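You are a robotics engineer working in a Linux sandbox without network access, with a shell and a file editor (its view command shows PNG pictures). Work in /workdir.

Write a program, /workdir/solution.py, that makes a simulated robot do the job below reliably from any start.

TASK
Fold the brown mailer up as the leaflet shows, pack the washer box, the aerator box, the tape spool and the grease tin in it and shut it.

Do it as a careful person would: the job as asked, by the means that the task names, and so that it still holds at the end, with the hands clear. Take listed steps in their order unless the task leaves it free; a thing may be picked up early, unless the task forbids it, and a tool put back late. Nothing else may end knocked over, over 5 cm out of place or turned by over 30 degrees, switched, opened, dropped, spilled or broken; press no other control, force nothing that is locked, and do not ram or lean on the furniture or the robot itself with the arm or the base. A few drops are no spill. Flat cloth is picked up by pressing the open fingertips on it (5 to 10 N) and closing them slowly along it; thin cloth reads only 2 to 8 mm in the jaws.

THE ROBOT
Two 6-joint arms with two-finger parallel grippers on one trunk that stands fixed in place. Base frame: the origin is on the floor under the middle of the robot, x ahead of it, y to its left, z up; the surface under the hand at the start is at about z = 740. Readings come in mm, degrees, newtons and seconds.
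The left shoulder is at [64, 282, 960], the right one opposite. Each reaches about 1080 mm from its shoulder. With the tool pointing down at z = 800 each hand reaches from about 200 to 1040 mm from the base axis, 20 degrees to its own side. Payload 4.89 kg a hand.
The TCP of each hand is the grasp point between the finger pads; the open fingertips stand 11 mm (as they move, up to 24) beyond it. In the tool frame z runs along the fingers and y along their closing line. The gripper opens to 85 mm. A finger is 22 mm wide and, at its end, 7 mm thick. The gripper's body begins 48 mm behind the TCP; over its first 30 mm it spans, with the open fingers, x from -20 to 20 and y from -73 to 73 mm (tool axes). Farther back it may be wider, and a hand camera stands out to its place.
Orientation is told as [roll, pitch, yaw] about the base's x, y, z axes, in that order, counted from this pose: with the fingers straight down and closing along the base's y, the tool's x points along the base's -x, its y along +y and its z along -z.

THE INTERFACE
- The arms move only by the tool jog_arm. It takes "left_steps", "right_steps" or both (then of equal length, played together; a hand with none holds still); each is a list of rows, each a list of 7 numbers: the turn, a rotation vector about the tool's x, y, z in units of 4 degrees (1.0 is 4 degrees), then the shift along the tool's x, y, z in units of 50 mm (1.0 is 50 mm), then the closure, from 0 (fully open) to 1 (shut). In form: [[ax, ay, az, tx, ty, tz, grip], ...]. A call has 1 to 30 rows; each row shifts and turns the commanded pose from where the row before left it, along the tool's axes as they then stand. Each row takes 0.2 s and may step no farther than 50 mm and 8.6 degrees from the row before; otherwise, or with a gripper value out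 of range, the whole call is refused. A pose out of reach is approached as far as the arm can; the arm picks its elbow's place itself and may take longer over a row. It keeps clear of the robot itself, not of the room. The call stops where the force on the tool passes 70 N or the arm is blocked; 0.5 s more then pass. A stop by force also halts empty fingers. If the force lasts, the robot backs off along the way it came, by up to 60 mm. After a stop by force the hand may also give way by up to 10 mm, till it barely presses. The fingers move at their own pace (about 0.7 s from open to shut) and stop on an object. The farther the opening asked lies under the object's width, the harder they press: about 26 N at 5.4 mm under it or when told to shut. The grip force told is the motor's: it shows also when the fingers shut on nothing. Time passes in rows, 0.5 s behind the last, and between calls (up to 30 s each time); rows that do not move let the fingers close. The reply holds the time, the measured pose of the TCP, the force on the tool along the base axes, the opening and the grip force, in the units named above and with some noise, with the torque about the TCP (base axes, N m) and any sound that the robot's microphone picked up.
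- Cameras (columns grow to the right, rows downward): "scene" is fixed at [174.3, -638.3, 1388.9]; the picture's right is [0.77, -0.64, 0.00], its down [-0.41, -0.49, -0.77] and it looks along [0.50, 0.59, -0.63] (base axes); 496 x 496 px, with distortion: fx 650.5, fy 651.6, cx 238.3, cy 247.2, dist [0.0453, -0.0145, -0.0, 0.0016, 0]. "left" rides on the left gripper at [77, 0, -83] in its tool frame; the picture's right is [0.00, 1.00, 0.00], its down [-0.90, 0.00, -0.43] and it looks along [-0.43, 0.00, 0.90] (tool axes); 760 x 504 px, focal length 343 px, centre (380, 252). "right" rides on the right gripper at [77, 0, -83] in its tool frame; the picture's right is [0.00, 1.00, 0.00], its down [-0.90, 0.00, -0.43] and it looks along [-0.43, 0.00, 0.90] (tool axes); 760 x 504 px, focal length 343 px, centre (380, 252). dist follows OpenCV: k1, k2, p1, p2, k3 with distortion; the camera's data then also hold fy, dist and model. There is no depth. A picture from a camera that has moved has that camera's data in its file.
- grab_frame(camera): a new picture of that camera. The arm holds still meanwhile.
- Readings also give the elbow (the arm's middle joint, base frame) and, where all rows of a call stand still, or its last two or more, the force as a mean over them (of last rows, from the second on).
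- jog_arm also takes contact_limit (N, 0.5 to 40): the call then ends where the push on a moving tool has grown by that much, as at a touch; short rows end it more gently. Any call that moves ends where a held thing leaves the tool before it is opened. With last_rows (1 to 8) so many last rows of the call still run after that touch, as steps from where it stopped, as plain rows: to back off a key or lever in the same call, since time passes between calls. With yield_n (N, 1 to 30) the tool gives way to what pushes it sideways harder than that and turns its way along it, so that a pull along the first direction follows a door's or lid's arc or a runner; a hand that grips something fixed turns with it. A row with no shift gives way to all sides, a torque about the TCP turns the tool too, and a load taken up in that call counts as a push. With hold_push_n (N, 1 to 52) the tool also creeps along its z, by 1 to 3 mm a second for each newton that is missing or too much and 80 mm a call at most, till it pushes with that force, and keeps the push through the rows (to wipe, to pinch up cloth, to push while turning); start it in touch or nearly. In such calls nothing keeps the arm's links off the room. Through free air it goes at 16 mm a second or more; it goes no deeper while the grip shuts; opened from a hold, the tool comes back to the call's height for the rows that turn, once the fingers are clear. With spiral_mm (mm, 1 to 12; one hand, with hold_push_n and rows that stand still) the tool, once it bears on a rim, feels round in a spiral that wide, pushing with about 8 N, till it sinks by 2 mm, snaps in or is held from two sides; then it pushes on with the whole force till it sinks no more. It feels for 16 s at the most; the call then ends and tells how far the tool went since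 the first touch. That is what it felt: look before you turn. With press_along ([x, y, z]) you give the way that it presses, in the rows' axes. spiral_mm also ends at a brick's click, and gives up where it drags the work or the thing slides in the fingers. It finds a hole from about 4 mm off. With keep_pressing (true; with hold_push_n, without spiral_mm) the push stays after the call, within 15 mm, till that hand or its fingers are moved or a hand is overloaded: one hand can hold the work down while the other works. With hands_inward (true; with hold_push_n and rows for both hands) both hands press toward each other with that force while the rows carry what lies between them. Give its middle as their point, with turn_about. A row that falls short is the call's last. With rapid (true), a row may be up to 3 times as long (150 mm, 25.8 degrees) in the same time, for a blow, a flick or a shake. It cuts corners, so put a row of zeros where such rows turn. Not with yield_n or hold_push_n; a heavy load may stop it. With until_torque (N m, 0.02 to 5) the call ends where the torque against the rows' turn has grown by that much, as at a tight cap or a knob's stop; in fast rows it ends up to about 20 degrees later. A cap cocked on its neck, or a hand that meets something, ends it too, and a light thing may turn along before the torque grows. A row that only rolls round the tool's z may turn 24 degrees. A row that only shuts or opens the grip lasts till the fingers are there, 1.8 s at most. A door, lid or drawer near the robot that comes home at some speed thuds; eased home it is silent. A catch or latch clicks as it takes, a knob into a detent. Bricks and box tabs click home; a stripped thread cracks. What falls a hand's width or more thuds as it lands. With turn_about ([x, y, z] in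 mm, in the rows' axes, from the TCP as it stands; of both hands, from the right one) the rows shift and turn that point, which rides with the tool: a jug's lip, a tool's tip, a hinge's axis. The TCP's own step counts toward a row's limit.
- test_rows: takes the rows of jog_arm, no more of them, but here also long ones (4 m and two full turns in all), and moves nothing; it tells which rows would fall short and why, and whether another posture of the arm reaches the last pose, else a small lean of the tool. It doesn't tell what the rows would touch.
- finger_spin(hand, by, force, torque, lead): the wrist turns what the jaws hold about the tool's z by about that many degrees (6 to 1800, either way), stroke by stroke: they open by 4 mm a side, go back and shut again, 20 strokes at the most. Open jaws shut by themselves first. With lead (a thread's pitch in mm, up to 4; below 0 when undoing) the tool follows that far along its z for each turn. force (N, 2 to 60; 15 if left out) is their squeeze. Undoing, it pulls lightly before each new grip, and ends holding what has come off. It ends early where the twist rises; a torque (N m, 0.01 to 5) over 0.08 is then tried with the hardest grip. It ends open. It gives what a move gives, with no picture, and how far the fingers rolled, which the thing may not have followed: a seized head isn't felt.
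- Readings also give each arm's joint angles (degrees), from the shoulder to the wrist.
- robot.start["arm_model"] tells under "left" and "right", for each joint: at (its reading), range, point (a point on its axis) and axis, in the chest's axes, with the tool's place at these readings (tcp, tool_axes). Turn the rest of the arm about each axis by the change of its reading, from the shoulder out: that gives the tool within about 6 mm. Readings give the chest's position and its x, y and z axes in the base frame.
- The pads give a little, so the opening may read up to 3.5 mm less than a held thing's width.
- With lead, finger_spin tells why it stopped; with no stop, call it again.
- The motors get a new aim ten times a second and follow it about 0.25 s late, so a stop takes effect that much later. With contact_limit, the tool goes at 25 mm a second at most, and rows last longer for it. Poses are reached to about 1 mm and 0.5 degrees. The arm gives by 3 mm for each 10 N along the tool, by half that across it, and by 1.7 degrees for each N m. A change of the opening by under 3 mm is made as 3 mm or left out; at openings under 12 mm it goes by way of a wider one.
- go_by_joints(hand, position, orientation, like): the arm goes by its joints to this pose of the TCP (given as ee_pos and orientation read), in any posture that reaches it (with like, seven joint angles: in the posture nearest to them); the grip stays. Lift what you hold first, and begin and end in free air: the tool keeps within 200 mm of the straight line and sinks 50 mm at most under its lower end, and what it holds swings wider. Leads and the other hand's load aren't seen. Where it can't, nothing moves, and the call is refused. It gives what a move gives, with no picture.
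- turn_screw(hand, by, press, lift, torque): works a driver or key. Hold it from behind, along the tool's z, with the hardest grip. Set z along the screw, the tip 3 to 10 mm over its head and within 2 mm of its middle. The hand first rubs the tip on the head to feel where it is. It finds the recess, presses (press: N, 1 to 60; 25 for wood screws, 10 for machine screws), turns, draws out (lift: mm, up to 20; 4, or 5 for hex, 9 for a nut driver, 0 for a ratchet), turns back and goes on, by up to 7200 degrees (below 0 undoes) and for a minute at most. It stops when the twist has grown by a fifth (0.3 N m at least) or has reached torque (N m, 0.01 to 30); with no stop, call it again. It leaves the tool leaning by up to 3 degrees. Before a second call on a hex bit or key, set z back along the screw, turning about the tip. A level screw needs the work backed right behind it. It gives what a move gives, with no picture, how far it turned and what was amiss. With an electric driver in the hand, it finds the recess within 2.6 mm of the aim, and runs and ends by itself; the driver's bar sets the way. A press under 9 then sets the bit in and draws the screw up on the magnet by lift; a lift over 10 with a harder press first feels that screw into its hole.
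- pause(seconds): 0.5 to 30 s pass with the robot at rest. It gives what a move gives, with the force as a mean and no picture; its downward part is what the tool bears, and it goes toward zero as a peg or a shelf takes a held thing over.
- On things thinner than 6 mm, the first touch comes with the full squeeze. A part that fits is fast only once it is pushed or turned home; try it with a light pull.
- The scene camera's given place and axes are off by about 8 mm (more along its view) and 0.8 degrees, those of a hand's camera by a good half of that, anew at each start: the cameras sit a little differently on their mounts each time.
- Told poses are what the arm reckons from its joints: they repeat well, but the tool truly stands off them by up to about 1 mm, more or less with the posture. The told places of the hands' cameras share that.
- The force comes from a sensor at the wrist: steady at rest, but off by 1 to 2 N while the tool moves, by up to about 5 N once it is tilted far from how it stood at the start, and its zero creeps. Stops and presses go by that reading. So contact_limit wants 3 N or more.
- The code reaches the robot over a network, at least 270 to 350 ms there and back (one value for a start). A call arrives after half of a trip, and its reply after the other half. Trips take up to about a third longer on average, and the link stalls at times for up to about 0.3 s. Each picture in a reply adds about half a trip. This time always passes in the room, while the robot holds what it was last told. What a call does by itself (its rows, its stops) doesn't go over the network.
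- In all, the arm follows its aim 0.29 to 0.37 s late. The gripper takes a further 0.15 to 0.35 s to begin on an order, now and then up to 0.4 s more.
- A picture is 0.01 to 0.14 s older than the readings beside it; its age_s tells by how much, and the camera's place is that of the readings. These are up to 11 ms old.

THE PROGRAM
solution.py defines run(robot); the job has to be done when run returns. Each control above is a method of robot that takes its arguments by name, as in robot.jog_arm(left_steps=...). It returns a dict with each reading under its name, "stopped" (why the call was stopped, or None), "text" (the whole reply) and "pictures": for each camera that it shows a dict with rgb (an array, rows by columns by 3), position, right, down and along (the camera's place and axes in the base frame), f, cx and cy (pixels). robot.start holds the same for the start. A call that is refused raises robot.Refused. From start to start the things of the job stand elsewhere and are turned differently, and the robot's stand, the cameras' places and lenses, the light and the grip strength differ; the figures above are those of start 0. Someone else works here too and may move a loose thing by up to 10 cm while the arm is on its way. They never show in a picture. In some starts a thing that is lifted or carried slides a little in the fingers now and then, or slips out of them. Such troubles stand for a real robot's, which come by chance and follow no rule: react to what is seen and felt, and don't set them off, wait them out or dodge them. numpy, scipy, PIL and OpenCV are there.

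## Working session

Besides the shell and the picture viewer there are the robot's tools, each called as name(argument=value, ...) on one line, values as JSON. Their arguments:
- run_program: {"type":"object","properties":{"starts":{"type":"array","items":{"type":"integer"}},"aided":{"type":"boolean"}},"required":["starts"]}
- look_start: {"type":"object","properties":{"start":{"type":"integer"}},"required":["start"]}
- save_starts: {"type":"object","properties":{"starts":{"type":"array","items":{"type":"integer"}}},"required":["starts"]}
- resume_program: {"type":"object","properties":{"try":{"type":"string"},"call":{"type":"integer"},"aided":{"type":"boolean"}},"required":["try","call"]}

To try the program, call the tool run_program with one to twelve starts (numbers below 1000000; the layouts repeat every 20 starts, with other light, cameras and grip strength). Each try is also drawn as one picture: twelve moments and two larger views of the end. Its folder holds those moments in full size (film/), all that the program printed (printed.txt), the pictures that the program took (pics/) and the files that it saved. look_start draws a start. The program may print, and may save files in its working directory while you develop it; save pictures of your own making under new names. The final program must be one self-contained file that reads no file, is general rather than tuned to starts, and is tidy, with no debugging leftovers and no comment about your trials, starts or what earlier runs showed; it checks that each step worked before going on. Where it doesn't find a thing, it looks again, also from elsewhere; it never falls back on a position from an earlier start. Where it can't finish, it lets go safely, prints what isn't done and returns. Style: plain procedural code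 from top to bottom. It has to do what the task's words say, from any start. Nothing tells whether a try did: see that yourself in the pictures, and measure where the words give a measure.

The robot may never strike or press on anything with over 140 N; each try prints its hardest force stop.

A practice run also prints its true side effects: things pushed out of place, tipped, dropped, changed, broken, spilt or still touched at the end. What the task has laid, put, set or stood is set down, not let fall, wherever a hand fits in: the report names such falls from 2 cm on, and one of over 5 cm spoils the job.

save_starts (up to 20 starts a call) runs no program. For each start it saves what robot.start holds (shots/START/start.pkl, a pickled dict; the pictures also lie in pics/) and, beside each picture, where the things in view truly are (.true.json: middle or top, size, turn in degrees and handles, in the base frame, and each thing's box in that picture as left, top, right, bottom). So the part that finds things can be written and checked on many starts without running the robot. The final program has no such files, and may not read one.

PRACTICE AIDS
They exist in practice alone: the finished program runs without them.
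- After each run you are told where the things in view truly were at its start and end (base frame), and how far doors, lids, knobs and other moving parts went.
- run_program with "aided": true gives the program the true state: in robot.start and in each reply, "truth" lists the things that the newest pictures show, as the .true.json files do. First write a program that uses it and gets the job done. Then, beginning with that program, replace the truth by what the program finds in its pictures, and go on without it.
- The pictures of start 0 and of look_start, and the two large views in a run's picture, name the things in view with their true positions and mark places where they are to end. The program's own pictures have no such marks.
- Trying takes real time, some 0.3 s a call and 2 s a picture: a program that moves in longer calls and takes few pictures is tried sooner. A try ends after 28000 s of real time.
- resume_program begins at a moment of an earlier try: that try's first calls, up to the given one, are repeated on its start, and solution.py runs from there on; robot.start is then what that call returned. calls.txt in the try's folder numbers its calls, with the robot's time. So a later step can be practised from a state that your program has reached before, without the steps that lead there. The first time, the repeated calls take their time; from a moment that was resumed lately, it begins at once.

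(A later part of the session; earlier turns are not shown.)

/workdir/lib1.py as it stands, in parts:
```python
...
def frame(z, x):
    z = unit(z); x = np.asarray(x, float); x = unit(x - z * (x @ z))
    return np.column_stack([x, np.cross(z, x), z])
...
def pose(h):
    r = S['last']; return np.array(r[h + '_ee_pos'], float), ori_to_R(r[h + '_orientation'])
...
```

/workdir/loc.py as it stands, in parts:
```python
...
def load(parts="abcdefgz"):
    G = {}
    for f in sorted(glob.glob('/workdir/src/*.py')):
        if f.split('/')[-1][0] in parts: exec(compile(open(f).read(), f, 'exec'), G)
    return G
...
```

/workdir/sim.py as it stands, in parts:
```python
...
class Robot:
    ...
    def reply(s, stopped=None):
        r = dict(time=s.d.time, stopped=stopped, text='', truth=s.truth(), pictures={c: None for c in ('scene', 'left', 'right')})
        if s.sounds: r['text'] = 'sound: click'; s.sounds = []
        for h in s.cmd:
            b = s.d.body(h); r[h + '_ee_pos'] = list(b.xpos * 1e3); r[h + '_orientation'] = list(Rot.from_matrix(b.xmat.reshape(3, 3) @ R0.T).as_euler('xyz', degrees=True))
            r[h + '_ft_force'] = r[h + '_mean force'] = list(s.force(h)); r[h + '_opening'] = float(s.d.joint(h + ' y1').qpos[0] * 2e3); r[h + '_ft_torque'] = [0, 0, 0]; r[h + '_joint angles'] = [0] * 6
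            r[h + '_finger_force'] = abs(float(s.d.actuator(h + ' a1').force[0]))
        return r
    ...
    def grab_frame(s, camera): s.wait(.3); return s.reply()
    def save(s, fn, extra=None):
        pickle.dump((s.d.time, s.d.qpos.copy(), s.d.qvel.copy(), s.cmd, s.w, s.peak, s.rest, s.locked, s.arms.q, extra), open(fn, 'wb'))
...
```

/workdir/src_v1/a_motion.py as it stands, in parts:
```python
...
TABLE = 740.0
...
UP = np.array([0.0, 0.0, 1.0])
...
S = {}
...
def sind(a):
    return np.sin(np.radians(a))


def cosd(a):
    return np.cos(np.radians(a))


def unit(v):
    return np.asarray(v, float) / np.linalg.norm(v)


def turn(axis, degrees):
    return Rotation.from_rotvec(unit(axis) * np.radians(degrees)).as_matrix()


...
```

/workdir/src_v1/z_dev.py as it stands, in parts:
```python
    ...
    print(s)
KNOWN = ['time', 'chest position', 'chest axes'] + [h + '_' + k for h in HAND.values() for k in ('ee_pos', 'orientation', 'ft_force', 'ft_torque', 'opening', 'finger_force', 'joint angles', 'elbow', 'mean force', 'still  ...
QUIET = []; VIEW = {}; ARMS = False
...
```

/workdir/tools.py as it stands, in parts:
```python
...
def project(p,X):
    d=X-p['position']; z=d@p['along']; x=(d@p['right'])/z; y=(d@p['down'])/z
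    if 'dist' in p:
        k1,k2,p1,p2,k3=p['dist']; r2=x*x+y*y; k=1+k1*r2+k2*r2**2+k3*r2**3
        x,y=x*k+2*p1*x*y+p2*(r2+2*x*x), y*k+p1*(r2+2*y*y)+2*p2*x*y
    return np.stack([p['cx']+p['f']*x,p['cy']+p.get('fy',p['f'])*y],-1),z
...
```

```bash
cd /workdir && cat arm.py | head -80; cat loc.py; cat st.py; nproc
```

```text
import numpy as np, pickle
from scipy.spatial.transform import Rotation as Rot
M = pickle.load(open('/workdir/shots/0/start.pkl', 'rb'))['arm_model']; J = [0, 1, 3, 4, 5, 6]
def rv(a, t):
    K = np.array([[0, -a[2], a[1]], [a[2], 0, -a[0]], [-a[1], a[0], 0]]); return np.eye(3) + np.sin(t) * K + (1 - np.cos(t)) * K @ K
def fk(h, q):
    m = M[h]; R = np.eye(3); t = np.array([0, 0, 960.]); pts = []; ax = []
    for k, j in enumerate(J):
        p = np.array(m['point'][j]); a = np.array(m['axis'][j]); a = a / np.linalg.norm(a)
        pts.append(R @ p + t); ax.append(R @ a); Q = rv(a, np.radians(q[k] - m['at'][j])); t = t + R @ (p - Q @ p); R = R @ Q
    return R @ m['tcp'] + t, R @ np.array(m['tool_axes']).T, np.array(pts), np.array(ax)
def ik(h, q, p, R):
    q = np.array(q, float)
    for _ in range(12):
        p0, R0, pts, ax = fk(h, q); e = np.r_[p - p0, 300 * Rot.from_matrix(R @ R0.T).as_rotvec()]
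        if np.abs(e).max() < .5: break
        Jm = np.vstack([np.cross(ax, p0 - pts).T, 300 * ax.T]); dq = np.linalg.solve(Jm.T @ Jm + 25 * np.eye(6), Jm.T @ e)
        q += np.degrees(dq * min(1, .3 / np.abs(dq).max()))
    return q, np.abs(e).max()
def caps(h, q):
    p, R, P, A = fk(h, q); w = p - R[:, 2] * 242; n = A[1] * np.sign(A[1] @ (P[1] - P[0]))
    e = P[2] + n * ((P[1] - P[2]) @ n)
    return [(P[1], e, 58), (e, P[2], 58), (P[2], P[3], 42), (P[3] - n * 45, P[4], 42), (P[4] + (P[4] - w) * .45, w, 42), (w - R[:, 2] * 45, p - R[:, 2] * 90, 42)]
def gap(a, b):
    t = np.linspace(0, 1, 12)[:, None]
    return min(np.linalg.norm((p + (q - p) * t)[:, None] - (r + (s - r) * t)[None], axis=2).min() - x - y for p, q, x in a for r, s, y in b)
class Track:
    def __init__(s): s.q = {h: np.array(M[h]['at'])[J] for h in M}; s.clear()
    def clear(s): s.own = {h: (1e9, '') for h in M}; s.log = {h: [] for h in M}; s.gap = 1e9; s.low = {h: 1e9 for h in M}; s.near = {h: 1e9 for h in M}; s.err = 0
    def step(s, cmd):
        C = {}
        for h in M:
            s.q[h], e = ik(h, s.q[h], cmd[h][0], cmd[h][1]); s.err = max(s.err, e); s.log[h].append(s.q[h]); C[h] = caps(h, s.q[h])
            s.low[h] = min(s.low[h], min(min(p[2], q[2]) - r for p, q, r in C[h][2:5]) - 740)
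            d = pairs(h, s.q[h]); s.own[h] = min(s.own[h], min((d[k] - v, k) for k, v in THR.items()))
            s.near[h] = min(s.near[h], min(min(p[0], q[0]) - r for p, q, r in C[h][3:]))
        s.gap = min(s.gap, gap(C['left'], C['right']))
    def report(s):
        o = ('gap %.0f' % s.gap if s.gap < 60 else '') + (' err %.0f' % s.err if s.err > 1 else '')
        for h in M:
            L = np.array(s.log[h])
            if len(L) > 1: o += ''.join(' %s:%s' % (h[0], t) for bad, t in ((L[:, 2].max() > 153, 'elbow %.0f' % L[:, 2].max()), (L[:, 3].max() > 255 or L[:, 3].min() < -50, 'J4 %.0f..%.0f' % (L[:, 3].min(), L[:, 3].max())), (L[:, 4].min() < 20 or L[:, 4].max() > 155, 'J5 %.0f..%.0f' % (L[:, 4].min(), L[:, 4].max())), (np.abs(L[:, 5]).max() > 155, 'J6 %.0f' % np.abs(L[:, 5]).max()), (np.abs(np.diff(L, axis=0)).max() > 20, 'step %.0f' % np.abs(np.diff(L, axis=0)).max()), (s.low[h] < 40, 'low %.0f' % s.low[h]), (s.own[h][0] < 25, 'own %.0f %s' % s.own[h])) if bad)
        s.clear(); return o
def pairs(h, q):
    p, R, P, A = fk(h, q); w = p - R[:, 2] * 242; n = A[1] * np.sign(A[1] @ (P[1] - P[0]))
    e = P[2] + n * ((P[1] - P[2]) @ n); t = np.linspace(0, 1, 14)[:, None]
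    seg = lambda a, b: a + (b - a) * t
    mov = {'fore': seg(P[2] + (P[3] - P[2]) * .5, P[3]), 'w1': seg(P[3] - n * 10, P[4]), 'w2': seg(P[4] + (P[4] - w) * .1, w), 'w3': seg(w - R[:, 2] * 10, p - R[:, 2] * 90), 'cam': seg(p + R @ [60, 0, -100], p + R @ [84, 0, -75])}
    fix = {'ped': seg(P[0] - [0, 0, 200], P[0] + [0, 0, 10]), 'sho': seg(P[0], P[1]), 'upper': seg(P[1], e)}
    out = {}
    for a, X in mov.items():
        for b, Y in fix.items():
            if (a, b) != ('fore', 'upper'): out[a + '-' + b] = np.linalg.norm(X[:, None] - Y[None], axis=2).min()
        out[a + '-beam'] = np.hypot(np.maximum(X[:, 0] - 150, 0), np.maximum(X[:, 2] - 798, 0)).min()
    return out
THR = {'w1-ped': 152, 'w2-sho': 149, 'fore-sho': 156, 'cam-upper': 94, 'w1-beam': 74, 'w2-beam': 70, 'w3-beam': 65, 'cam-beam': 30, 'w2-ped': 160}
import sys, glob, sim, numpy as np
def load(parts="abcdefgz"):
    G = {}
    for f in sorted(glob.glob('/workdir/src/*.py')):
        if f.split('/')[-1][0] in parts: exec(compile(open(f).read(), f, 'exec'), G)
    return G
def start(xe=365, state=None, **kw):
    G = load(); r = sim.Robot(pose=(xe + 81.5, 0, -90), xe=xe, **kw)
    if state: r.restore('v/%s.pkl' % state)
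    G['begin'](r)
    if state:
        for h in r.cmd: G['S']['aim'][h] = tuple(r.cmd[h])
    G['true_frame'](); return G, r
def erected(xe=305, x0=500, items={}, off=(0, 0, 0), **kw):
    G = load(); r = sim.Robot(pose=(x0 + off[1], -off[0], -90 + off[2]), xe=xe, items=items, **kw); r.x0 = x0
    for k, n in enumerate(r.names):
        if 'wall' in n or 'ear' in n: r.d.qpos[r.qi[k]] = np.pi / 2; r.rest[k] = 88 if 'ear' in n else 90; r.peak[k] = 140
    r.locked = {'left', 'right'}; r.wait(.5); r.start = r.reply(); r.touch = {}
    G['begin'](r); G['set_frame'](x0, 0, -90); G['note'](); return G, r
import sys, pickle, glob
d = glob.glob('/workdir/runs/%03d_*' % int(sys.argv[1]))[0]; call = int(sys.argv[2])
t = [float(l.split()[1]) for l in open(d + '/calls.txt') if int(l.split()[0]) == call][0]
ST = pickle.load(open(d + '/states.pkl', 'rb')); k = max(k for k in ST if k <= t + .11)
print('STATE = ' + repr(ST[k])); print(d, t, k, file=sys.stderr)
2
```

```bash
cd /workdir && cat > vis0.py <<'E'
import numpy as np, cv2, json, glob, tools
def truth(s):
    T={}
    for f in glob.glob('shots/%d/pics/*.true.json'%s):
        j=json.load(open(f))
        for t in (j if isinstance(j,list) else j.get('things',j.get('truth'))): T[t['name']]=t
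    return T
if __name__=='__main__':
  for d in sorted(glob.glob('runs/027_*')):
    T=json.load(open(d+'/data.json'))['truth']; m=T['brown mailer']; a=np.radians(m['yaw']); R=np.array([[np.cos(a),-np.sin(a),0],[np.sin(a),np.cos(a),0],[0,0,1]])
    for f in sorted(glob.glob(d+'/pics/*t.png'))[2:6]:
        p=tools.load(f); L=np.log(cv2.GaussianBlur(p['rgb'].astype('f4'),(0,0),1)+4)
        def st(X):
            px,z=tools.project(p,X); ok=(px[:,0]>2)&(px[:,0]<757)&(px[:,1]>2)&(px[:,1]<300)
            if ok.sum()<5: return '-'
            v=L[px[ok,1].astype(int),px[ok,0].astype(int)]
            return 'rg %.2f..%.2f gb %.2f..%.2f L%3d'%(*np.percentile(v[:,0]-v[:,1],[5,95]),*np.percentile(v[:,1]-v[:,2],[5,95]),np.exp(np.median(v[:,1])))
        rng=np.random.default_rng(0)
        ins=np.c_[rng.uniform(-65,65,400),rng.uniform(-100,270,400),np.zeros(400)]@R.T+m['centre']
        t=rng.uniform(0,7,400); out=np.c_[m['centre'][0]+rng.uniform(-100,150,400),m['centre'][1]+np.sign(t-3.5)*rng.uniform(310,420,400),np.full(400,740)]
        fl=np.c_[m['centre'][0]-rng.uniform(270,400,400),rng.uniform(-500,500,400),np.full(400,740)]
        print(d[-2:],f[-13:-4],'card',st(ins),'| table',st(out),'| floor',st(fl))
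E
python3 vis0.py
```

```text
20 /003_left card rg 0.14..0.15 gb 0.27..0.29 L148 | table rg -0.04..-0.03 gb 0.01..0.02 L139 | floor rg -0.05..0.05 gb -0.05..0.04 L182
20 004_right card - | table rg 0.03..0.05 gb 0.06..0.07 L177 | floor rg -0.00..0.11 gb -0.01..0.07 L145
20 /007_left card rg 0.14..0.16 gb 0.27..0.30 L144 | table - | floor rg -0.05..0.04 gb -0.05..0.02 L210
20 008_right card rg 0.19..0.22 gb 0.31..0.34 L155 | table rg 0.03..0.05 gb 0.05..0.07 L175 | floor rg 0.01..0.10 gb -0.02..0.07 L140
22 /003_left card - | table - | floor rg 0.05..0.15 gb -0.03..0.07 L 73
22 004_right card - | table - | floor rg 0.06..0.16 gb -0.04..0.08 L 66
22 /007_left card rg 0.23..0.25 gb 0.25..0.29 L 82 | table - | floor rg 0.04..0.14 gb -0.03..0.04 L 82
22 008_right card - | table rg 0.06..0.08 gb 0.01..0.04 L 73 | floor rg 0.06..0.15 gb -0.03..0.06 L 64
26 /003_left card rg 0.22..0.24 gb 0.29..0.34 L 96 | table rg -0.13..0.05 gb -0.31..0.07 L 81 | floor rg 0.04..0.14 gb 0.03..0.12 L147
26 004_right card rg 0.21..0.23 gb 0.24..0.29 L 83 | table rg 0.04..0.07 gb 0.01..0.05 L102 | floor rg 0.03..0.13 gb -0.04..0.06 L118
26 /007_left card rg 0.22..0.24 gb 0.29..0.34 L100 | table - | floor rg 0.01..0.13 gb -0.00..0.10 L109
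26 008_right card rg 0.21..0.23 gb 0.25..0.28 L 91 | table rg 0.02..0.06 gb 0.00..0.05 L107 | floor rg -0.01..0.13 gb -0.09..0.07 L 99
27 /003_left card rg 0.22..0.23 gb 0.30..0.32 L109 | table - | floor rg 0.03..0.13 gb 0.03..0.10 L190
27 004_right card rg 0.21..0.23 gb 0.31..0.33 L 77 | table - | floor rg 0.04..0.14 gb 0.03..0.12 L125
27 /007_left card rg 0.21..0.22 gb 0.28..0.32 L101 | table - | floor rg 0.00..0.09 gb 0.02..0.06 L198
27 008_right card - | table rg 0.03..0.09 gb 0.05..0.11 L121 | floor rg 0.03..0.13 gb 0.04..0.12 L116
29 /003_left card rg 0.21..0.25 gb 0.23..0.30 L 86 | table rg 0.02..0.04 gb -0.01..0.01 L 76 | floor rg 0.02..0.13 gb -0.05..0.05 L162
29 004_right card rg 0.34..0.39 gb 0.31..0.37 L 81 | table rg 0.16..0.22 gb 0.06..0.12 L128 | floor rg 0.18..0.27 gb 0.02..0.12 L134
29 /007_left card rg 0.20..0.25 gb 0.23..0.29 L 88 | table - | floor rg 0.00..0.12 gb -0.07..0.04 L142
29 008_right card rg 0.35..0.39 gb 0.32..0.37 L109 | table rg -0.09..0.22 gb 0.09..0.31 L181 | floor rg 0.17..0.28 gb 0.03..0.13 L133
30 /003_left card rg 0.25..0.28 gb 0.28..0.31 L 82 | table rg 0.06..0.09 gb 0.03..0.05 L 73 | floor rg 0.07..0.18 gb -0.01..0.09 L101
30 004_right card rg 0.22..0.24 gb 0.24..0.27 L 83 | table rg 0.05..0.07 gb -0.00..0.03 L 95 | floor rg 0.03..0.15 gb -0.05..0.05 L100
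30 /007_left card rg 0.25..0.27 gb 0.28..0.31 L 77 | table - | floor rg 0.08..0.17 gb -0.00..0.07 L103
30 008_right card rg 0.22..0.23 gb 0.23..0.26 L 74 | table rg -0.07..0.07 gb -0.00..0.11 L 86 | floor rg 0.03..0.14 gb -0.07..0.03 L104
37 /003_left card rg 0.18..0.20 gb 0.27..0.30 L 96 | table rg -0.01..0.01 gb 0.02..0.04 L 85 | floor rg -0.02..0.07 gb -0.04..0.03 L177
37 004_right card rg 0.19..0.21 gb 0.29..0.33 L 97 | table rg 0.01..0.06 gb 0.05..0.17 L130 | floor rg 0.00..0.09 gb -0.00..0.06 L166
37 /007_left card rg 0.18..0.20 gb 0.27..0.30 L 95 | table - | floor rg -0.03..0.07 gb -0.05..0.03 L143
37 008_right card rg 0.20..0.21 gb 0.30..0.33 L108 | table rg -0.13..0.05 gb 0.05..0.26 L130 | floor rg -0.00..0.09 gb -0.01..0.07 L156
```

```bash
cd /workdir && cat > vis1.py <<'E'
import numpy as np, cv2, json, glob, tools
tiles=[]
for n in ('washer box','aerator box','tape spool','grease tin'):
  row=[]
  for d in sorted(glob.glob('runs/027_*')):
    T=json.load(open(d+'/data.json'))['truth']
    if n not in T: continue
    best=None
    for f in sorted(glob.glob(d+'/pics/*t.png')):
        p=tools.load(f); px,z=tools.project(p,np.array(T[n]['centre']))
        if 40<px[0]<720 and 40<px[1]<290 and (best is None or z<best[0]): best=(z,p,px)
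    if not best: continue
    z,p,px=best; L=np.log(cv2.GaussianBlur(p['rgb'].astype('f4'),(0,0),1)+4); C=np.stack([L[...,0]-L[...,1],L[...,1]-L[...,2]],-1); C-=np.median(C.reshape(-1,2),0)
    x,y=px.astype(int); c=C[y-40:y+40,x-40:x+40].reshape(-1,2); r=np.hypot(*c.T); k=r>np.percentile(r,97)
    print(n,d[-2:],np.round(np.median(c[k],0),2),'ang %.0f'%np.degrees(np.arctan2(*np.median(c[k],0)[::-1])))
    row.append(cv2.resize(p['rgb'][y-40:y+40,x-40:x+40],None,fx=3,fy=3,interpolation=cv2.INTER_CUBIC))
  tiles.append(np.hstack(row+[row[0]*0]*(7-len(row))))
cv2.imwrite('v/a.png',np.vstack(tiles)[...,::-1])
E
python3 vis1.py
```

```text
washer box 20 [-0.52 -0.65] ang -128
washer box 22 [-0.64 -0.69] ang -133
washer box 26 [-0.59 -0.66] ang -132
washer box 27 [-0.58 -0.64] ang -132
washer box 29 [-0.54 -0.63] ang -131
washer box 30 [-0.65 -0.69] ang -134
washer box 37 [-0.65 -0.68] ang -134
aerator box 20 [-0.74  0.48] ang 147
aerator box 22 [-0.74  0.47] ang 147
aerator box 26 [-0.52  0.41] ang 142
aerator box 27 [-0.65  0.47] ang 144
aerator box 29 [-0.74  0.49] ang 146
aerator box 30 [-0.6   0.38] ang 147
aerator box 37 [-0.49  0.3 ] ang 149
tape spool 20 [1.09 0.09] ang 5
tape spool 26 [1.14 0.12] ang 6
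tape spool 29 [1.15 0.09] ang 4
tape spool 30 [1.17 0.1 ] ang 5
tape spool 37 [1.06 0.07] ang 4
grease tin 20 [0.16 1.3 ] ang 83
grease tin 22 [0.24 1.27] ang 79
grease tin 26 [0.21 1.08] ang 79
grease tin 27 [0.19 0.99] ang 79
grease tin 29 [0.2  1.24] ang 81
grease tin 30 [0.24 1.17] ang 78
grease tin 37 [0.2  1.27] ang 81
```

View /workdir/v/a.png

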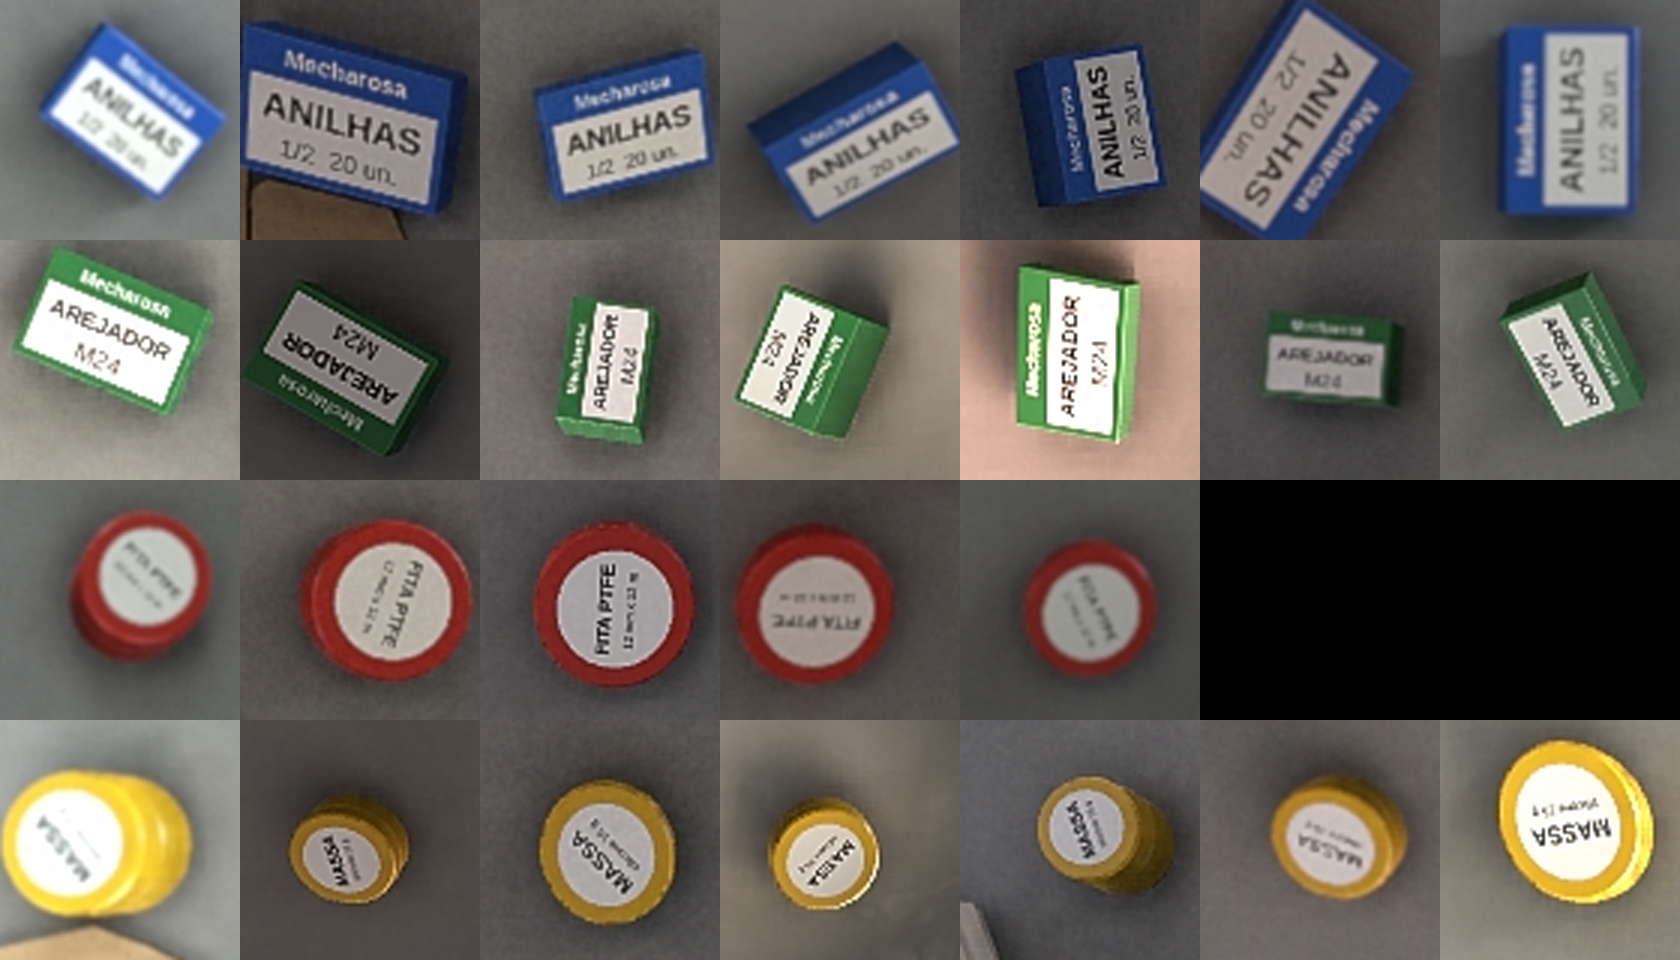

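```bash
cd /workdir && git init -q 2>/dev/null; mv src/e_shut.py src/f_shut.py; mv src/d_pack.py src/e_pack.py; mv src/c_fold.py src/d_fold.py; mv src/b_slide.py src/c_place.py
sed -i 's/^from scipy.spatial.transform import Rotation/from scipy.optimize import least_squares\nfrom scipy.spatial.transform import Rotation/' src/a_motion.py
cat > src/b_vision.py <<'E'

# ------------------------------------------------------------------ seeing

# Outline of the flat blank about the middle of its base, anticlockwise.
HALF_BLANK = np.array([(12, -119.5), (85, -119.5), (116, -117), (140, -103), (140, -59), (151, -59), (158, -55),
                       (220, -52), (220, 52), (158, 55), (151, 59), (140, 59), (140, 103), (116, 117), (85, 118),
                       (85, 125), (100, 133), (116, 149), (132.5, 171), (132.5, 206), (77, 224), (73.5, 229),
                       (73.5, 266), (67, 281), (52, 287)])
BLANK = np.vstack([HALF_BLANK, HALF_BLANK[::-1] * [-1, 1]])

# Colours are pairs of log(R/G) and log(G/B), counted from the grey of the table.
CARD = np.array([0.19, 0.27])

# For each item: its colour, its size and its place (u, v) on the floor of the box.
ITEMS = {'washer box': dict(colour=(-0.59, -0.66), size=(58, 40, 18), place=(-35, 28)),
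         'aerator box': dict(colour=(-0.65, 0.44), size=(50, 34, 18), place=(36, 31)),
         'tape spool': dict(colour=(1.12, 0.09), size=(50, 50, 17), place=(36, -17)),
         'grease tin': dict(colour=(0.2, 1.2), size=(42, 42, 17), place=(-37, -21))}


def view_from(hand, picture):
    light = np.log(cv2.GaussianBlur(picture['rgb'].astype(np.float32), (0, 0), 0.8) + 4)
    colour = light[..., :2] - light[..., 1:]
    rough = colour[::4, ::4].reshape(-1, 2)
    grey = np.median(rough[rough[:, 1] < np.percentile(rough[:, 1], 15) + 0.14], axis=0)
    return dict(hand=hand, light=light, colour=colour - grey, place=np.array(picture['position'], float),
                axes=np.column_stack([picture['right'], picture['down'], picture['along']]),
                f=picture['f'], centre=np.array([picture['cx'], picture['cy']]) - 0.5)


def look(hand):
    return view_from(hand, S['robot'].grab_frame(camera=hand)['pictures'][hand])


def camera_of(view):
    """Place and axes of the camera, corrected for how it sits on its mount."""
    mount = S['mounts'][view['hand']]
    return view['place'] + view['axes'] @ mount[:3], view['axes'] @ Rotation.from_rotvec(mount[3:], degrees=True).as_matrix()


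def project(view, points):
    place, axes = camera_of(view)
    rays = (points - place) @ axes
    return view['centre'] + view['f'] * rays[..., :2] / np.maximum(rays[..., 2:], 1)


def on_table(view, pixel, height):
    place, axes = camera_of(view)
    ray = axes @ [*(pixel - view['centre']), view['f']]
    return place + ray * (TABLE + height - place[2]) / ray[2]


def sample(image, pixels):
    """Values at a grid of pixels; NaN outside the picture."""
    pixels = pixels.astype(np.float32)
    return cv2.remap(image, pixels[..., 0], pixels[..., 1], cv2.INTER_LINEAR, borderValue=(np.nan,) * 3)


def placed(points, pose):
    """Points of a thing that lies on the table at pose (x, y, yaw), in the base frame."""
    return points @ turn(UP, pose[2]).T + [pose[0], pose[1], TABLE]


def top_view(view, image, xs, ys):
    return sample(image, project(view, np.stack(np.broadcast_arrays(xs[:, None], ys, TABLE), axis=-1)))


def brownness(view):
    return view['colour'] @ np.float32([0.9, 3.0])


def spot_blank(views):
    """Rough pose of the flat blank, or None."""
    cell, reach = 4.0, 80
    xs, ys = np.arange(0, 1300, cell), np.arange(-800, 900, cell)
    card = np.max([np.nan_to_num(top_view(view, brownness(view), xs, ys)).clip(0, 1) for view in views], axis=0)
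    found = []
    for yaw in range(0, 360, 3):
        shape = np.zeros((2 * reach + 1,) * 2, np.float32)
        cv2.fillPoly(shape, [np.int32(np.round(BLANK @ turn(UP, yaw)[:2, :2].T / cell)[:, ::-1] + reach)], 1)
        band = cv2.dilate(shape, np.ones((13, 13))) - shape
        _, score, _, (column, row) = cv2.minMaxLoc(cv2.matchTemplate(card, (shape - band) / shape.sum(), cv2.TM_CCORR))
        found.append((score, xs[row + reach], ys[column + reach], yaw))
    score, *pose = max(found)
    return np.array(pose) if score > 0.5 else None


def blank_edges(view, pose):
    """The blank's outline as the camera sees it: the lower edge of a side that faces it, else the upper."""
    eye = (camera_of(view)[0][:2] - pose[:2]) @ turn(UP, pose[2])[:2, :2]
    edges = []
    for a, b in zip(BLANK, np.roll(BLANK, -1, axis=0)):
        height = 0 if (eye - a) @ [b[1] - a[1], a[0] - b[0]] > 0 else 3
        edges.append(([*a, height], [*b, height]))
    return np.array(edges)


def match_edges(view, edges, pose, reach):
    """Search across the edges, by reach mm, for the step from card on their left to anything else.

    Gives the points for which there is one, the pixels of the steps, the outward normals and how many were in view.
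    """
    points, ahead = [], []
    for a, b in edges:
        count = int(np.linalg.norm(b - a) / 7)
        points += [a + (b - a) * (k + 1) / (count + 1) for k in range(count)]
        ahead += [unit(b - a)] * count
    points = np.array(points)
    pixels = project(view, placed(points, pose))
    along = project(view, placed(points + ahead, pose)) - pixels
    scale = np.linalg.norm(along, axis=1, keepdims=True) + 1e-6
    normals = along[:, ::-1] * [-1, 1] / scale
    span = min(40, int(reach * np.median(scale)) + 2)
    offsets = np.arange(-span - 4, span + 4.1, 0.5)
    profile = sample(brownness(view), pixels[:, None] + offsets[:, None] * normals[:, None]).clip(-0.2, 1.2)
    seen = ~np.isnan(profile).any(axis=1)
    ramp = np.linspace(8, -8, 17) * np.exp(-np.linspace(8, -8, 17) ** 2 / 24)
    step = np.lib.stride_tricks.sliding_window_view(np.nan_to_num(profile), 17, axis=1) @ (ramp / ramp[:8].sum())
    peak = step >= step.max(axis=1, keepdims=True) - 0.1
    peak &= np.abs(np.arange(step.shape[1]) - step.argmax(axis=1)[:, None]) < 6
    offset = (peak @ offsets[8:-8]) / peak.sum(axis=1)
    good = seen & (step.max(axis=1) > 0.4)
    return points[good], (pixels + offset[:, None] * normals)[good], normals[good], seen.sum()


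def fit_card(views, edges_of, pose, reaches=(12, 6, 3), calibrate=False):
    """Refine a pose (and, to calibrate, the camera mounts) so that the model's edges lie on the card's.

    Gives the pose and the share of the edges in view that agree with it.
    """
    def misfit(values, matches):
        if calibrate:
            S['mounts'] = dict(left=values[3:9], right=values[9:])
        gaps = np.concatenate([((project(view, placed(points, values)) - pixels) * normals).sum(axis=1)
                               for view, (points, pixels, normals, _) in zip(views, matches)])
        return gaps

    values = np.r_[pose, S['mounts']['left'], S['mounts']['right']] if calibrate else np.array(pose, float)
    spread = np.r_[200, 200, 100, [3, 3, 3, 0.3, 0.3, 0.3] * 2][:len(values)]
    usual = np.r_[pose, np.zeros(12)][:len(values)]
    for reach in reaches:
        matches = [match_edges(view, edges_of(view, values[:3]), values[:3], reach) for view in views]
        if sum(len(match[0]) for match in matches) < 12:
            return values[:3], 0.0
        for _ in range(3):
            weight = 1 / np.hypot(1, misfit(values, matches) / (reach / 3))
            values = least_squares(lambda v: np.r_[weight * misfit(v, matches), (v - usual) / spread], values, x_scale=spread, method='lm').x
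    return values[:3], np.sum(np.abs(misfit(values, matches)) < 2) / sum(match[3] for match in matches)


def table_edge(views, pose, axis, sign, least, most):
    """The first straight line that all views show on the table's plane, going out from pose along an axis (0 is x)."""
    outward = pose[axis] + sign * np.arange(least, most, 1.0)
    across = pose[1 - axis] + np.arange(-400, 400, 4.0)
    lines = []
    for view in views:
        plan = top_view(view, view['light'], *((across, outward) if axis else (outward, across)))
        plan = plan if axis else plan.swapaxes(0, 1)
        change = np.linalg.norm(plan[:, 6:] - plan[:, :-6], axis=2)
        change[np.isnan(change).mean(axis=1) > 0.9] = np.nan
        valid = ~np.isnan(change)
        share = (np.nan_to_num(change) / 0.12).clip(0, 1).sum(axis=0) / np.maximum(valid.sum(axis=0), 1)
        lines.append(np.where(valid.sum(axis=0) > 40, share, np.nan))
    return outward[3:-3], np.array(lines)


def item_corners(name):
    length, width, height = ITEMS[name]['size']
    if length == width:
        ring = [(length / 2 * cosd(a), length / 2 * sind(a)) for a in range(0, 360, 12)]
    else:
        ring = [(a * length / 2, b * width / 2) for a in (-1, 1) for b in (-1, 1)]
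    return np.array([(*point, z) for point in ring for z in (0, height)])


def spot_item(view, name, floor=0.0):
    """The patch of the item's colour that best fits its shape, as (misfit in mm, pose), or None."""
    colour = np.float32(ITEMS[name]['colour'])
    colour = colour / (colour @ colour)
    mask = np.uint8(view['colour'] @ colour - 2 * np.abs(view['colour'] @ (colour[::-1] * [-1, 1])) > 0.3)
    mask = cv2.morphologyEx(mask, cv2.MORPH_CLOSE, np.ones((5, 5)))
    ways = np.array([(cosd(a), sind(a)) for a in range(0, 360, 10)]).T
    corners = item_corners(name) + floor * UP
    found = []
    for contour in cv2.findContours(mask, cv2.RETR_EXTERNAL, cv2.CHAIN_APPROX_SIMPLE)[0]:
        extent = (contour[:, 0] @ ways).max(axis=0)
        middle = on_table(view, ways @ extent / 18, floor + 9)
        scale = view['f'] / ((middle - view['place']) @ view['axes'][:, 2])
        if not 12 * scale < extent.mean() < 50 * scale:
            continue
        for yaw in (0, 45, 90, 135)[:1 if len(corners) > 8 else 4]:
            fit = least_squares(lambda pose: ((project(view, placed(corners, pose)) @ ways).max(axis=0) - extent) / scale,
                                [*middle[:2], yaw], loss='soft_l1', ftol=1e-3)
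            found.append((float(np.sqrt(np.mean(fit.fun ** 2))), tuple(fit.x)))
    return min(found, default=None)
E
cat > vis2.py <<'E'
import numpy as np, json, glob, tools, loc, time, sys
G=loc.load('ab'); S=G['S']
for d in sorted(glob.glob('runs/027_*')):
    T=json.load(open(d+'/data.json'))['truth']; m=T['brown mailer']
    fs=sorted(glob.glob(d+'/pics/*t.png'))[2:]
    V=[G['view_from'](f.split('_')[-1][:-4],tools.load(f)) for f in fs]
    S['mounts']=dict(left=np.zeros(6),right=np.zeros(6))
    t=time.time(); p=G['spot_blank'](V[:4]); t1=time.time()
    q,sh=G['fit_card'](V,G['blank_edges'],p,(16,10,6,3),True); t2=time.time()
    tr=np.array([*m['centre'][:2],m['yaw']])
    e=lambda p:np.round([p[0]-tr[0],p[1]-tr[1],G['wrap'](p[2]-tr[2])],1)
    print(d[-2:],'coarse',e(p),'fine',e(q),'%.2f'%sh,np.round(S['mounts']['left'],2),np.round(S['mounts']['right'],2),'%.1f %.1f'%(t1-t,t2-t1))
    print('    single',' '.join('%s %.2f'%(np.round(r-q,1),s) for r,s in (G['fit_card']([v],G['blank_edges'],q+[4,-3,1]) for v in V)))
    for n in G['ITEMS']:
        if n in T:
            tr=np.array([*T[n]['centre'][:2],T[n]['yaw']]); out=[]
            for v in V:
                r=G['spot_item'](v,n)
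                if r: out.append('%.1f[%.0f %.0f %.0f]'%(r[0],r[1][0]-tr[0],r[1][1]-tr[1],G['wrap'](r[1][2]-tr[2],180) if 'box' in n else 0))
            print('    ',n,*out)
E
python3 vis2.py
```

```text
20 coarse [-1. -2. -1.] fine [-0.2 -0.3 -0.4] 0.78 [-2.34 -0.8   7.6   0.   -0.    0.03] [-1.59  7.89  6.19  0.    0.05 -0.14] 0.5 0.6
    single [ 1.  -0.5 -0.1] 0.75 [0.1 0.3 0.1] 0.80 [-1.8 -0.7  0.1] 0.90 [ 0.5  0.4 -0. ] 0.73 [ 0.8 -0.  -0.1] 0.70 [-0.7  0.7 -0.1] 0.91 [-0.2  0.7  0.2] 0.76 [ 1.1 -0.4 -0.2] 0.85
     washer box 7.9[-9 1 39] 28.8[-10 -45 -24] 2.6[-3 1 1] 2.5[-1 2 1] 10.9[-8 5 -14]
     aerator box 24.4[4 42 73] 0.8[-0 -1 0] 0.7[0 -1 1] 0.7[-1 -1 1] 0.5[-0 -2 0]
     tape spool 0.6[1 2 0] 8.1[-3 -4 0] 0.7[1 3 0] 18.2[-24 5 0]
     grease tin 0.7[1 -2 0] 0.9[0 -1 0] 13.9[7 21 0] 0.7[1 -1 0] 0.5[-1 -0 0] 0.5[0 -2 0] 0.7[0 -2 0]
22 coarse [ 3. -4.  2.] fine [-0.1 -1.3  0.2] 0.79 [ 0.97 -0.   -0.12 -0.01  0.1  -0.07] [ 0.72 -1.19 -1.25  0.12  0.18  0.49] 0.4 0.5
    single [ 0.1 -0.2  0. ] 0.76 [-0.2  1.9  0.3] 0.70 [-0.3  0.1  0. ] 0.86 [ 0.5  0.2 -0.1] 0.79 [-0.3 -0.3  0. ] 0.87 [ 0.5  0.2 -0.1] 0.79 [ 1.2 -0.1  0.1] 0.86 [-1.3 -0.2 -0.2] 0.81
     washer box 10.8[-13 3 15] 2.0[-1 0 -0] 2.1[-0 0 1] 1.6[-0 -0 1] 1.3[-0 -0 0] 1.4[-2 -0 -1]
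     aerator box 1.2[2 -2 -1] 1.4[0 -0 1] 0.7[1 -2 -0] 0.6[1 -2 -1] 0.5[-1 -3 0]
     tape spool
     grease tin 3.7[1 -2 0] 0.5[2 -5 0] 0.4[2 -5 0]
26 coarse [-2.  6.  1.] fine [-0.1 -0.3 -0.2] 0.80 [-6.770e+00 -2.090e+00 -1.155e+01 -2.400e-01 -3.300e-01 -1.000e-02] [-6.03 -1.84 -9.19  0.01  0.74 -0.43] 0.4 0.7
    single [ 0.3 -0.1 -0. ] 0.86 [-0.3  0.8  0.1] 0.86 [-0.5 -0.1 -0. ] 0.91 [0.3 0.6 0. ] 0.64 [ 0.4 -0.1  0. ] 0.78 [-1.2  1.2  0.1] 0.89 [ 0.4 -1.  -0.1] 0.84 [ 0.2 -0.  -0. ] 0.81
     washer box 6.4[-6 -4 27] 15.2[2 -17 77] 7.8[-1 1 1] 6.1[-4 -3 22] 19.4[7 -25 31]
     aerator box 5.2[6 -0 25] 1.1[0 -0 -1] 0.9[-1 -1 0]
     tape spool 0.5[-1 1 0] 0.9[-2 3 0] 0.6[-1 1 0] 0.4[-0 1 0] 0.6[-0 1 0]
     grease tin 4.0[0 -1 0] 0.4[-0 -0 0] 0.6[0 -0 0] 0.5[-1 1 0] 0.8[-1 -0 0]
27 coarse [ 2. -3.  0.] fine [0.9 1.2 0.5] 0.80 [ 6.18  0.81  4.57  0.2  -0.78 -0.87] [ 3.41 -2.89 -1.72  0.1   0.47 -0.55] 0.5 0.7
    single [ 0.  -0.3 -0. ] 0.86 [-0.1 -0.1 -0.2] 0.66 [-0.2 -0.   0.1] 0.87 [0.9 1.1 0.2] 0.74 [-0.7 -0.7 -0. ] 0.86 [1.  1.  0.1] 0.76 [0.7 0.3 0.1] 0.85 [-0.4 -0.   0. ] 0.80
     washer box 8.9[-1 0 3] 8.5[-1 1 1] 8.3[-1 1 3] 18.6[-18 1 54]
     aerator box 4.8[1 1 14] 1.3[5 -2 0] 1.5[4 -2 -0]
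     tape spool 2.9[0 3 0] 0.5[1 2 0]
     grease tin 1.0[3 -0 0] 1.0[2 1 0] 0.6[3 -0 0] 7.8[4 3 0] 0.4[2 -0 0]
29 coarse [-3.  0.  1.] fine [ 0.6  0.3 -0.1] 0.78 [-1.79  4.23 -7.06  0.44 -0.08 -0.27] [-4.05 -1.82  0.77 -0.36  0.77 -0.08] 0.5 0.7
    single [ 0.  -0.3 -0. ] 0.65 [-0.3  0.1  0. ] 0.88 [-0.3  0.   0. ] 0.91 [-0.2  0.8  0.1] 0.68 [ 0.7 -0.2 -0. ] 0.69 [-0.6  0.5 -0. ] 0.89 [ 1.  -1.8 -0.2] 0.81 [ 0.2 -0.2 -0.1] 0.83
     washer box 10.1[-4 -3 5] 1.6[5 2 -0]
     aerator box 6.1[-1 -1 2] 1.2[0 -1 1] 1.0[-1 -0 0] 2.0[1 -1 -1]
     tape spool 0.6[2 1 0] 0.6[1 3 0] 0.4[3 2 0] 0.4[3 2 0]
     grease tin 0.9[0 -1 0] 1.4[-1 -2 0] 1.2[-0 -1 0] 3.8[-0 1 0]
30 coarse [ 0. -2.  0.] fine [-0.   1.2  0.2] 0.75 [ 9.41 -5.4  -7.97 -0.61  0.   -0.19] [-5.56  3.26 -7.37 -0.13  0.16  0.48] 0.3 0.5
    single [ 0.3 -0.2  0.1] 0.79 [ 0.8  0.5 -0.1] 0.74 [-1.7 -1.4  0. ] 0.91 [ 1.   1.2 -0. ] 0.64 [ 0.2 -0.9  0.3] 0.80 [-1.   1.3 -0.1] 0.86 [-0.4 -0.5 -0.1] 0.83 [0.2 0.  0. ] 0.72
     washer box 12.5[3 11 -20] 21.9[4 -28 -10] 1.7[-3 1 1] 6.8[4 5 -17] 1.5[-2 2 0]
     aerator box 11.8[-1 14 20] 6.8[-6 -4 -43] 5.8[-1 -1 -7] 1.4[-2 -0 0] 7.0[-5 -2 -10]
     tape spool 0.5[-1 1 0] 4.6[2 3 0] 0.6[-2 0 0] 0.5[-1 1 0] 4.7[-1 -0 0]
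     grease tin 1.0[0 0 0] 1.1[1 1 0] 8.9[5 12 0] 1.1[-1 0 0]
37 coarse [-2.  5. -1.] fine [ 0.7  0.4 -0.2] 0.79 [-0.53  1.92 -6.25  0.29 -0.13  0.03] [-8.64  3.79  6.24  0.17  0.2   0.16] 0.4 0.5
    single [ 0.5 -0.3  0. ] 0.73 [-0.1  0.4  0. ] 0.86 [-1.  -0.4 -0. ] 0.91 [0.6 0.6 0.1] 0.80 [ 0.5 -0.5  0. ] 0.74 [-1.3  0.9  0.1] 0.86 [ 0.9 -0.3 -0. ] 0.77 [-0.2 -0.1  0. ] 0.81
     washer box 8.7[1 -1 0] 8.4[-0 -2 -0] 8.9[0 -2 -5] 8.2[5 -6 39] 7.3[4 -7 31]
     aerator box 8.6[-7 10 25] 4.9[-3 2 14] 0.9[-1 -0 1] 13.0[-17 -5 68]
     tape spool 0.8[1 1 0] 0.5[1 4 0] 0.6[1 1 0] 0.6[2 1 0] 0.5[2 2 0]
     grease tin 0.6[0 0 0] 0.5[1 0 0] 1.4[0 1 0] 12.0[-8 -4 0]
```

```bash
cd /workdir && cat > vis3.py <<'E'
import numpy as np, json, glob, tools, loc, cv2, pickle
G=loc.load('ab'); S=G['S']
s=3; us=np.arange(-240,240,1/s); vs=np.arange(300,-135,-1/s); P=np.stack(np.broadcast_arrays(us[None],vs[:,None],3.),-1)
acc=[];acl=[]
for d in sorted(glob.glob('runs/027_*')):
    fs=sorted(glob.glob(d+'/pics/*t.png'))[2:]
    V=[G['view_from'](f.split('_')[-1][:-4],tools.load(f)) for f in fs]
    S['mounts']=dict(left=np.zeros(6),right=np.zeros(6))
    q,sh=G['fit_card'](V,G['blank_edges'],G['spot_blank'](V[:4]),(16,10,6,3),True)
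    for v in V[2:]:
        px=G['project'](v,G['placed'](P,q)); b=G['sample'](G['brownness'](v),px); l=G['sample'](v['light'][...,1].copy(),px)
        bad=px[...,1]>305; b[bad]=np.nan; l[bad]=np.nan; l-=np.nanmedian(l[b>.7]) if (b>.7).any() else np.nan
        acc.append(b[::1,::1].astype('f2')); acl.append(l.astype('f2'))
B=np.nanmedian(np.array(acc,'f4'),0); L=np.nanmedian(np.array(acl,'f4'),0); np.save('v/B.npy',B)
im=np.uint8(np.clip(np.nan_to_num(np.stack([B*.25+.5+L,.5+L,.5+L-B*.25],-1))*255,0,255)).copy()
pts=np.c_[(G['BLANK'][:,0]+240)*s,(300-G['BLANK'][:,1])*s]
cv2.polylines(im,[np.int32(pts*16)],True,(0,0,255),1,cv2.LINE_AA,4)
cv2.imwrite('v/a.png',im[...,::-1])
c=max(cv2.findContours(np.uint8(np.nan_to_num(B)>.5),cv2.RETR_EXTERNAL,cv2.CHAIN_APPROX_NONE)[0],key=len)
a=cv2.approxPolyDP(c,2.2,True)[:,0]; print([(round(x/s-240,1),round(300-y/s,1)) for x,y in a.tolist()])
E
python3 vis3.py 2>&1 | grep -v Warn
```

```text
[(-59.0, 285.7), (-68.0, 278.7), (-71.3, 272.3), (-73.0, 262.7), (-73.3, 233.0), (-78.0, 228.7), (-79.0, 224.3), (-84.7, 221.3), (-127.7, 206.3), (-130.3, 204.3), (-131.3, 201.3), (-131.3, 172.7), (-129.0, 166.3), (-122.0, 155.0), (-113.0, 143.7), (-102.7, 133.7), (-95.7, 128.7), (-86.7, 124.3), (-84.0, 121.3), (-89.7, 118.3), (-114.0, 116.0), (-137.0, 102.3), (-137.7, 67.0), (-135.3, 62.0), (-136.7, 59.3), (-149.7, 58.3), (-153.0, 54.7), (-155.0, 54.0), (-186.0, 53.3), (-218.7, 50.7), (-222.3, 33.7), (-222.0, 22.0), (-219.7, 17.0), (-219.3, 1.7), (-219.7, -16.3), (-222.3, -23.0), (-222.0, -37.3), (-219.7, -41.7), (-219.3, -48.0), (-218.0, -50.0), (-215.7, -50.7), (-155.0, -53.0), (-149.7, -57.3), (-138.3, -57.7), (-136.0, -58.7), (-135.3, -61.0), (-137.0, -63.3), (-137.7, -98.0), (-136.7, -101.3), (-126.0, -108.3), (-111.7, -115.7), (-88.3, -117.0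), (-81.0, -119.3), (-14.0, -119.3), (-10.7, -117.7), (-6.3, -111.0), (0.0, -108.7), (5.7, -110.3), (12.0, -118.7), (15.0, -119.3), (84.0, -119.0), (88.0, -117.0), (113.7, -115.0), (134.0, -104.0), (137.3, -101.0), (137.7, -68.7), (135.7, -60.7), (137.0, -58.7), (151.0, -57.3), (156.0, -53.3), (218.3, -50.7), (219.7, -49.3), (222.7, -32.3), (222.3, -21.7), (220.3, -17.7), (219.7, -9.3), (220.0, 17.3), (222.3, 22.0), (222.3, 38.3), (220.0, 42.7), (219.7, 49.7), (217.7, 51.3), (168.0, 54.3), (156.3, 54.0), (149.7, 58.7), (137.3, 60.0), (138.0, 96.3), (137.0, 102.3), (113.0, 116.3), (89.0, 118.3), (85.0, 121.0), (84.3, 122.3), (85.3, 124.0), (98.3, 130.3), (114.0, 144.3), (130.7, 167.0), (132.0, 171.7), (131.7, 200.3), (130.3, 204.7), (127.0, 206.7), (82.7, 221.7), (78.7, 224.7), (78.0, 228.7), (72.7, 233.3), (73.3, 263.0), (71.3, 273.0), (67.7, 279.3), (64.0, 283.0), (57.7, 286.3), (49.3, 287.7), (-44.3, 287.7)]
```

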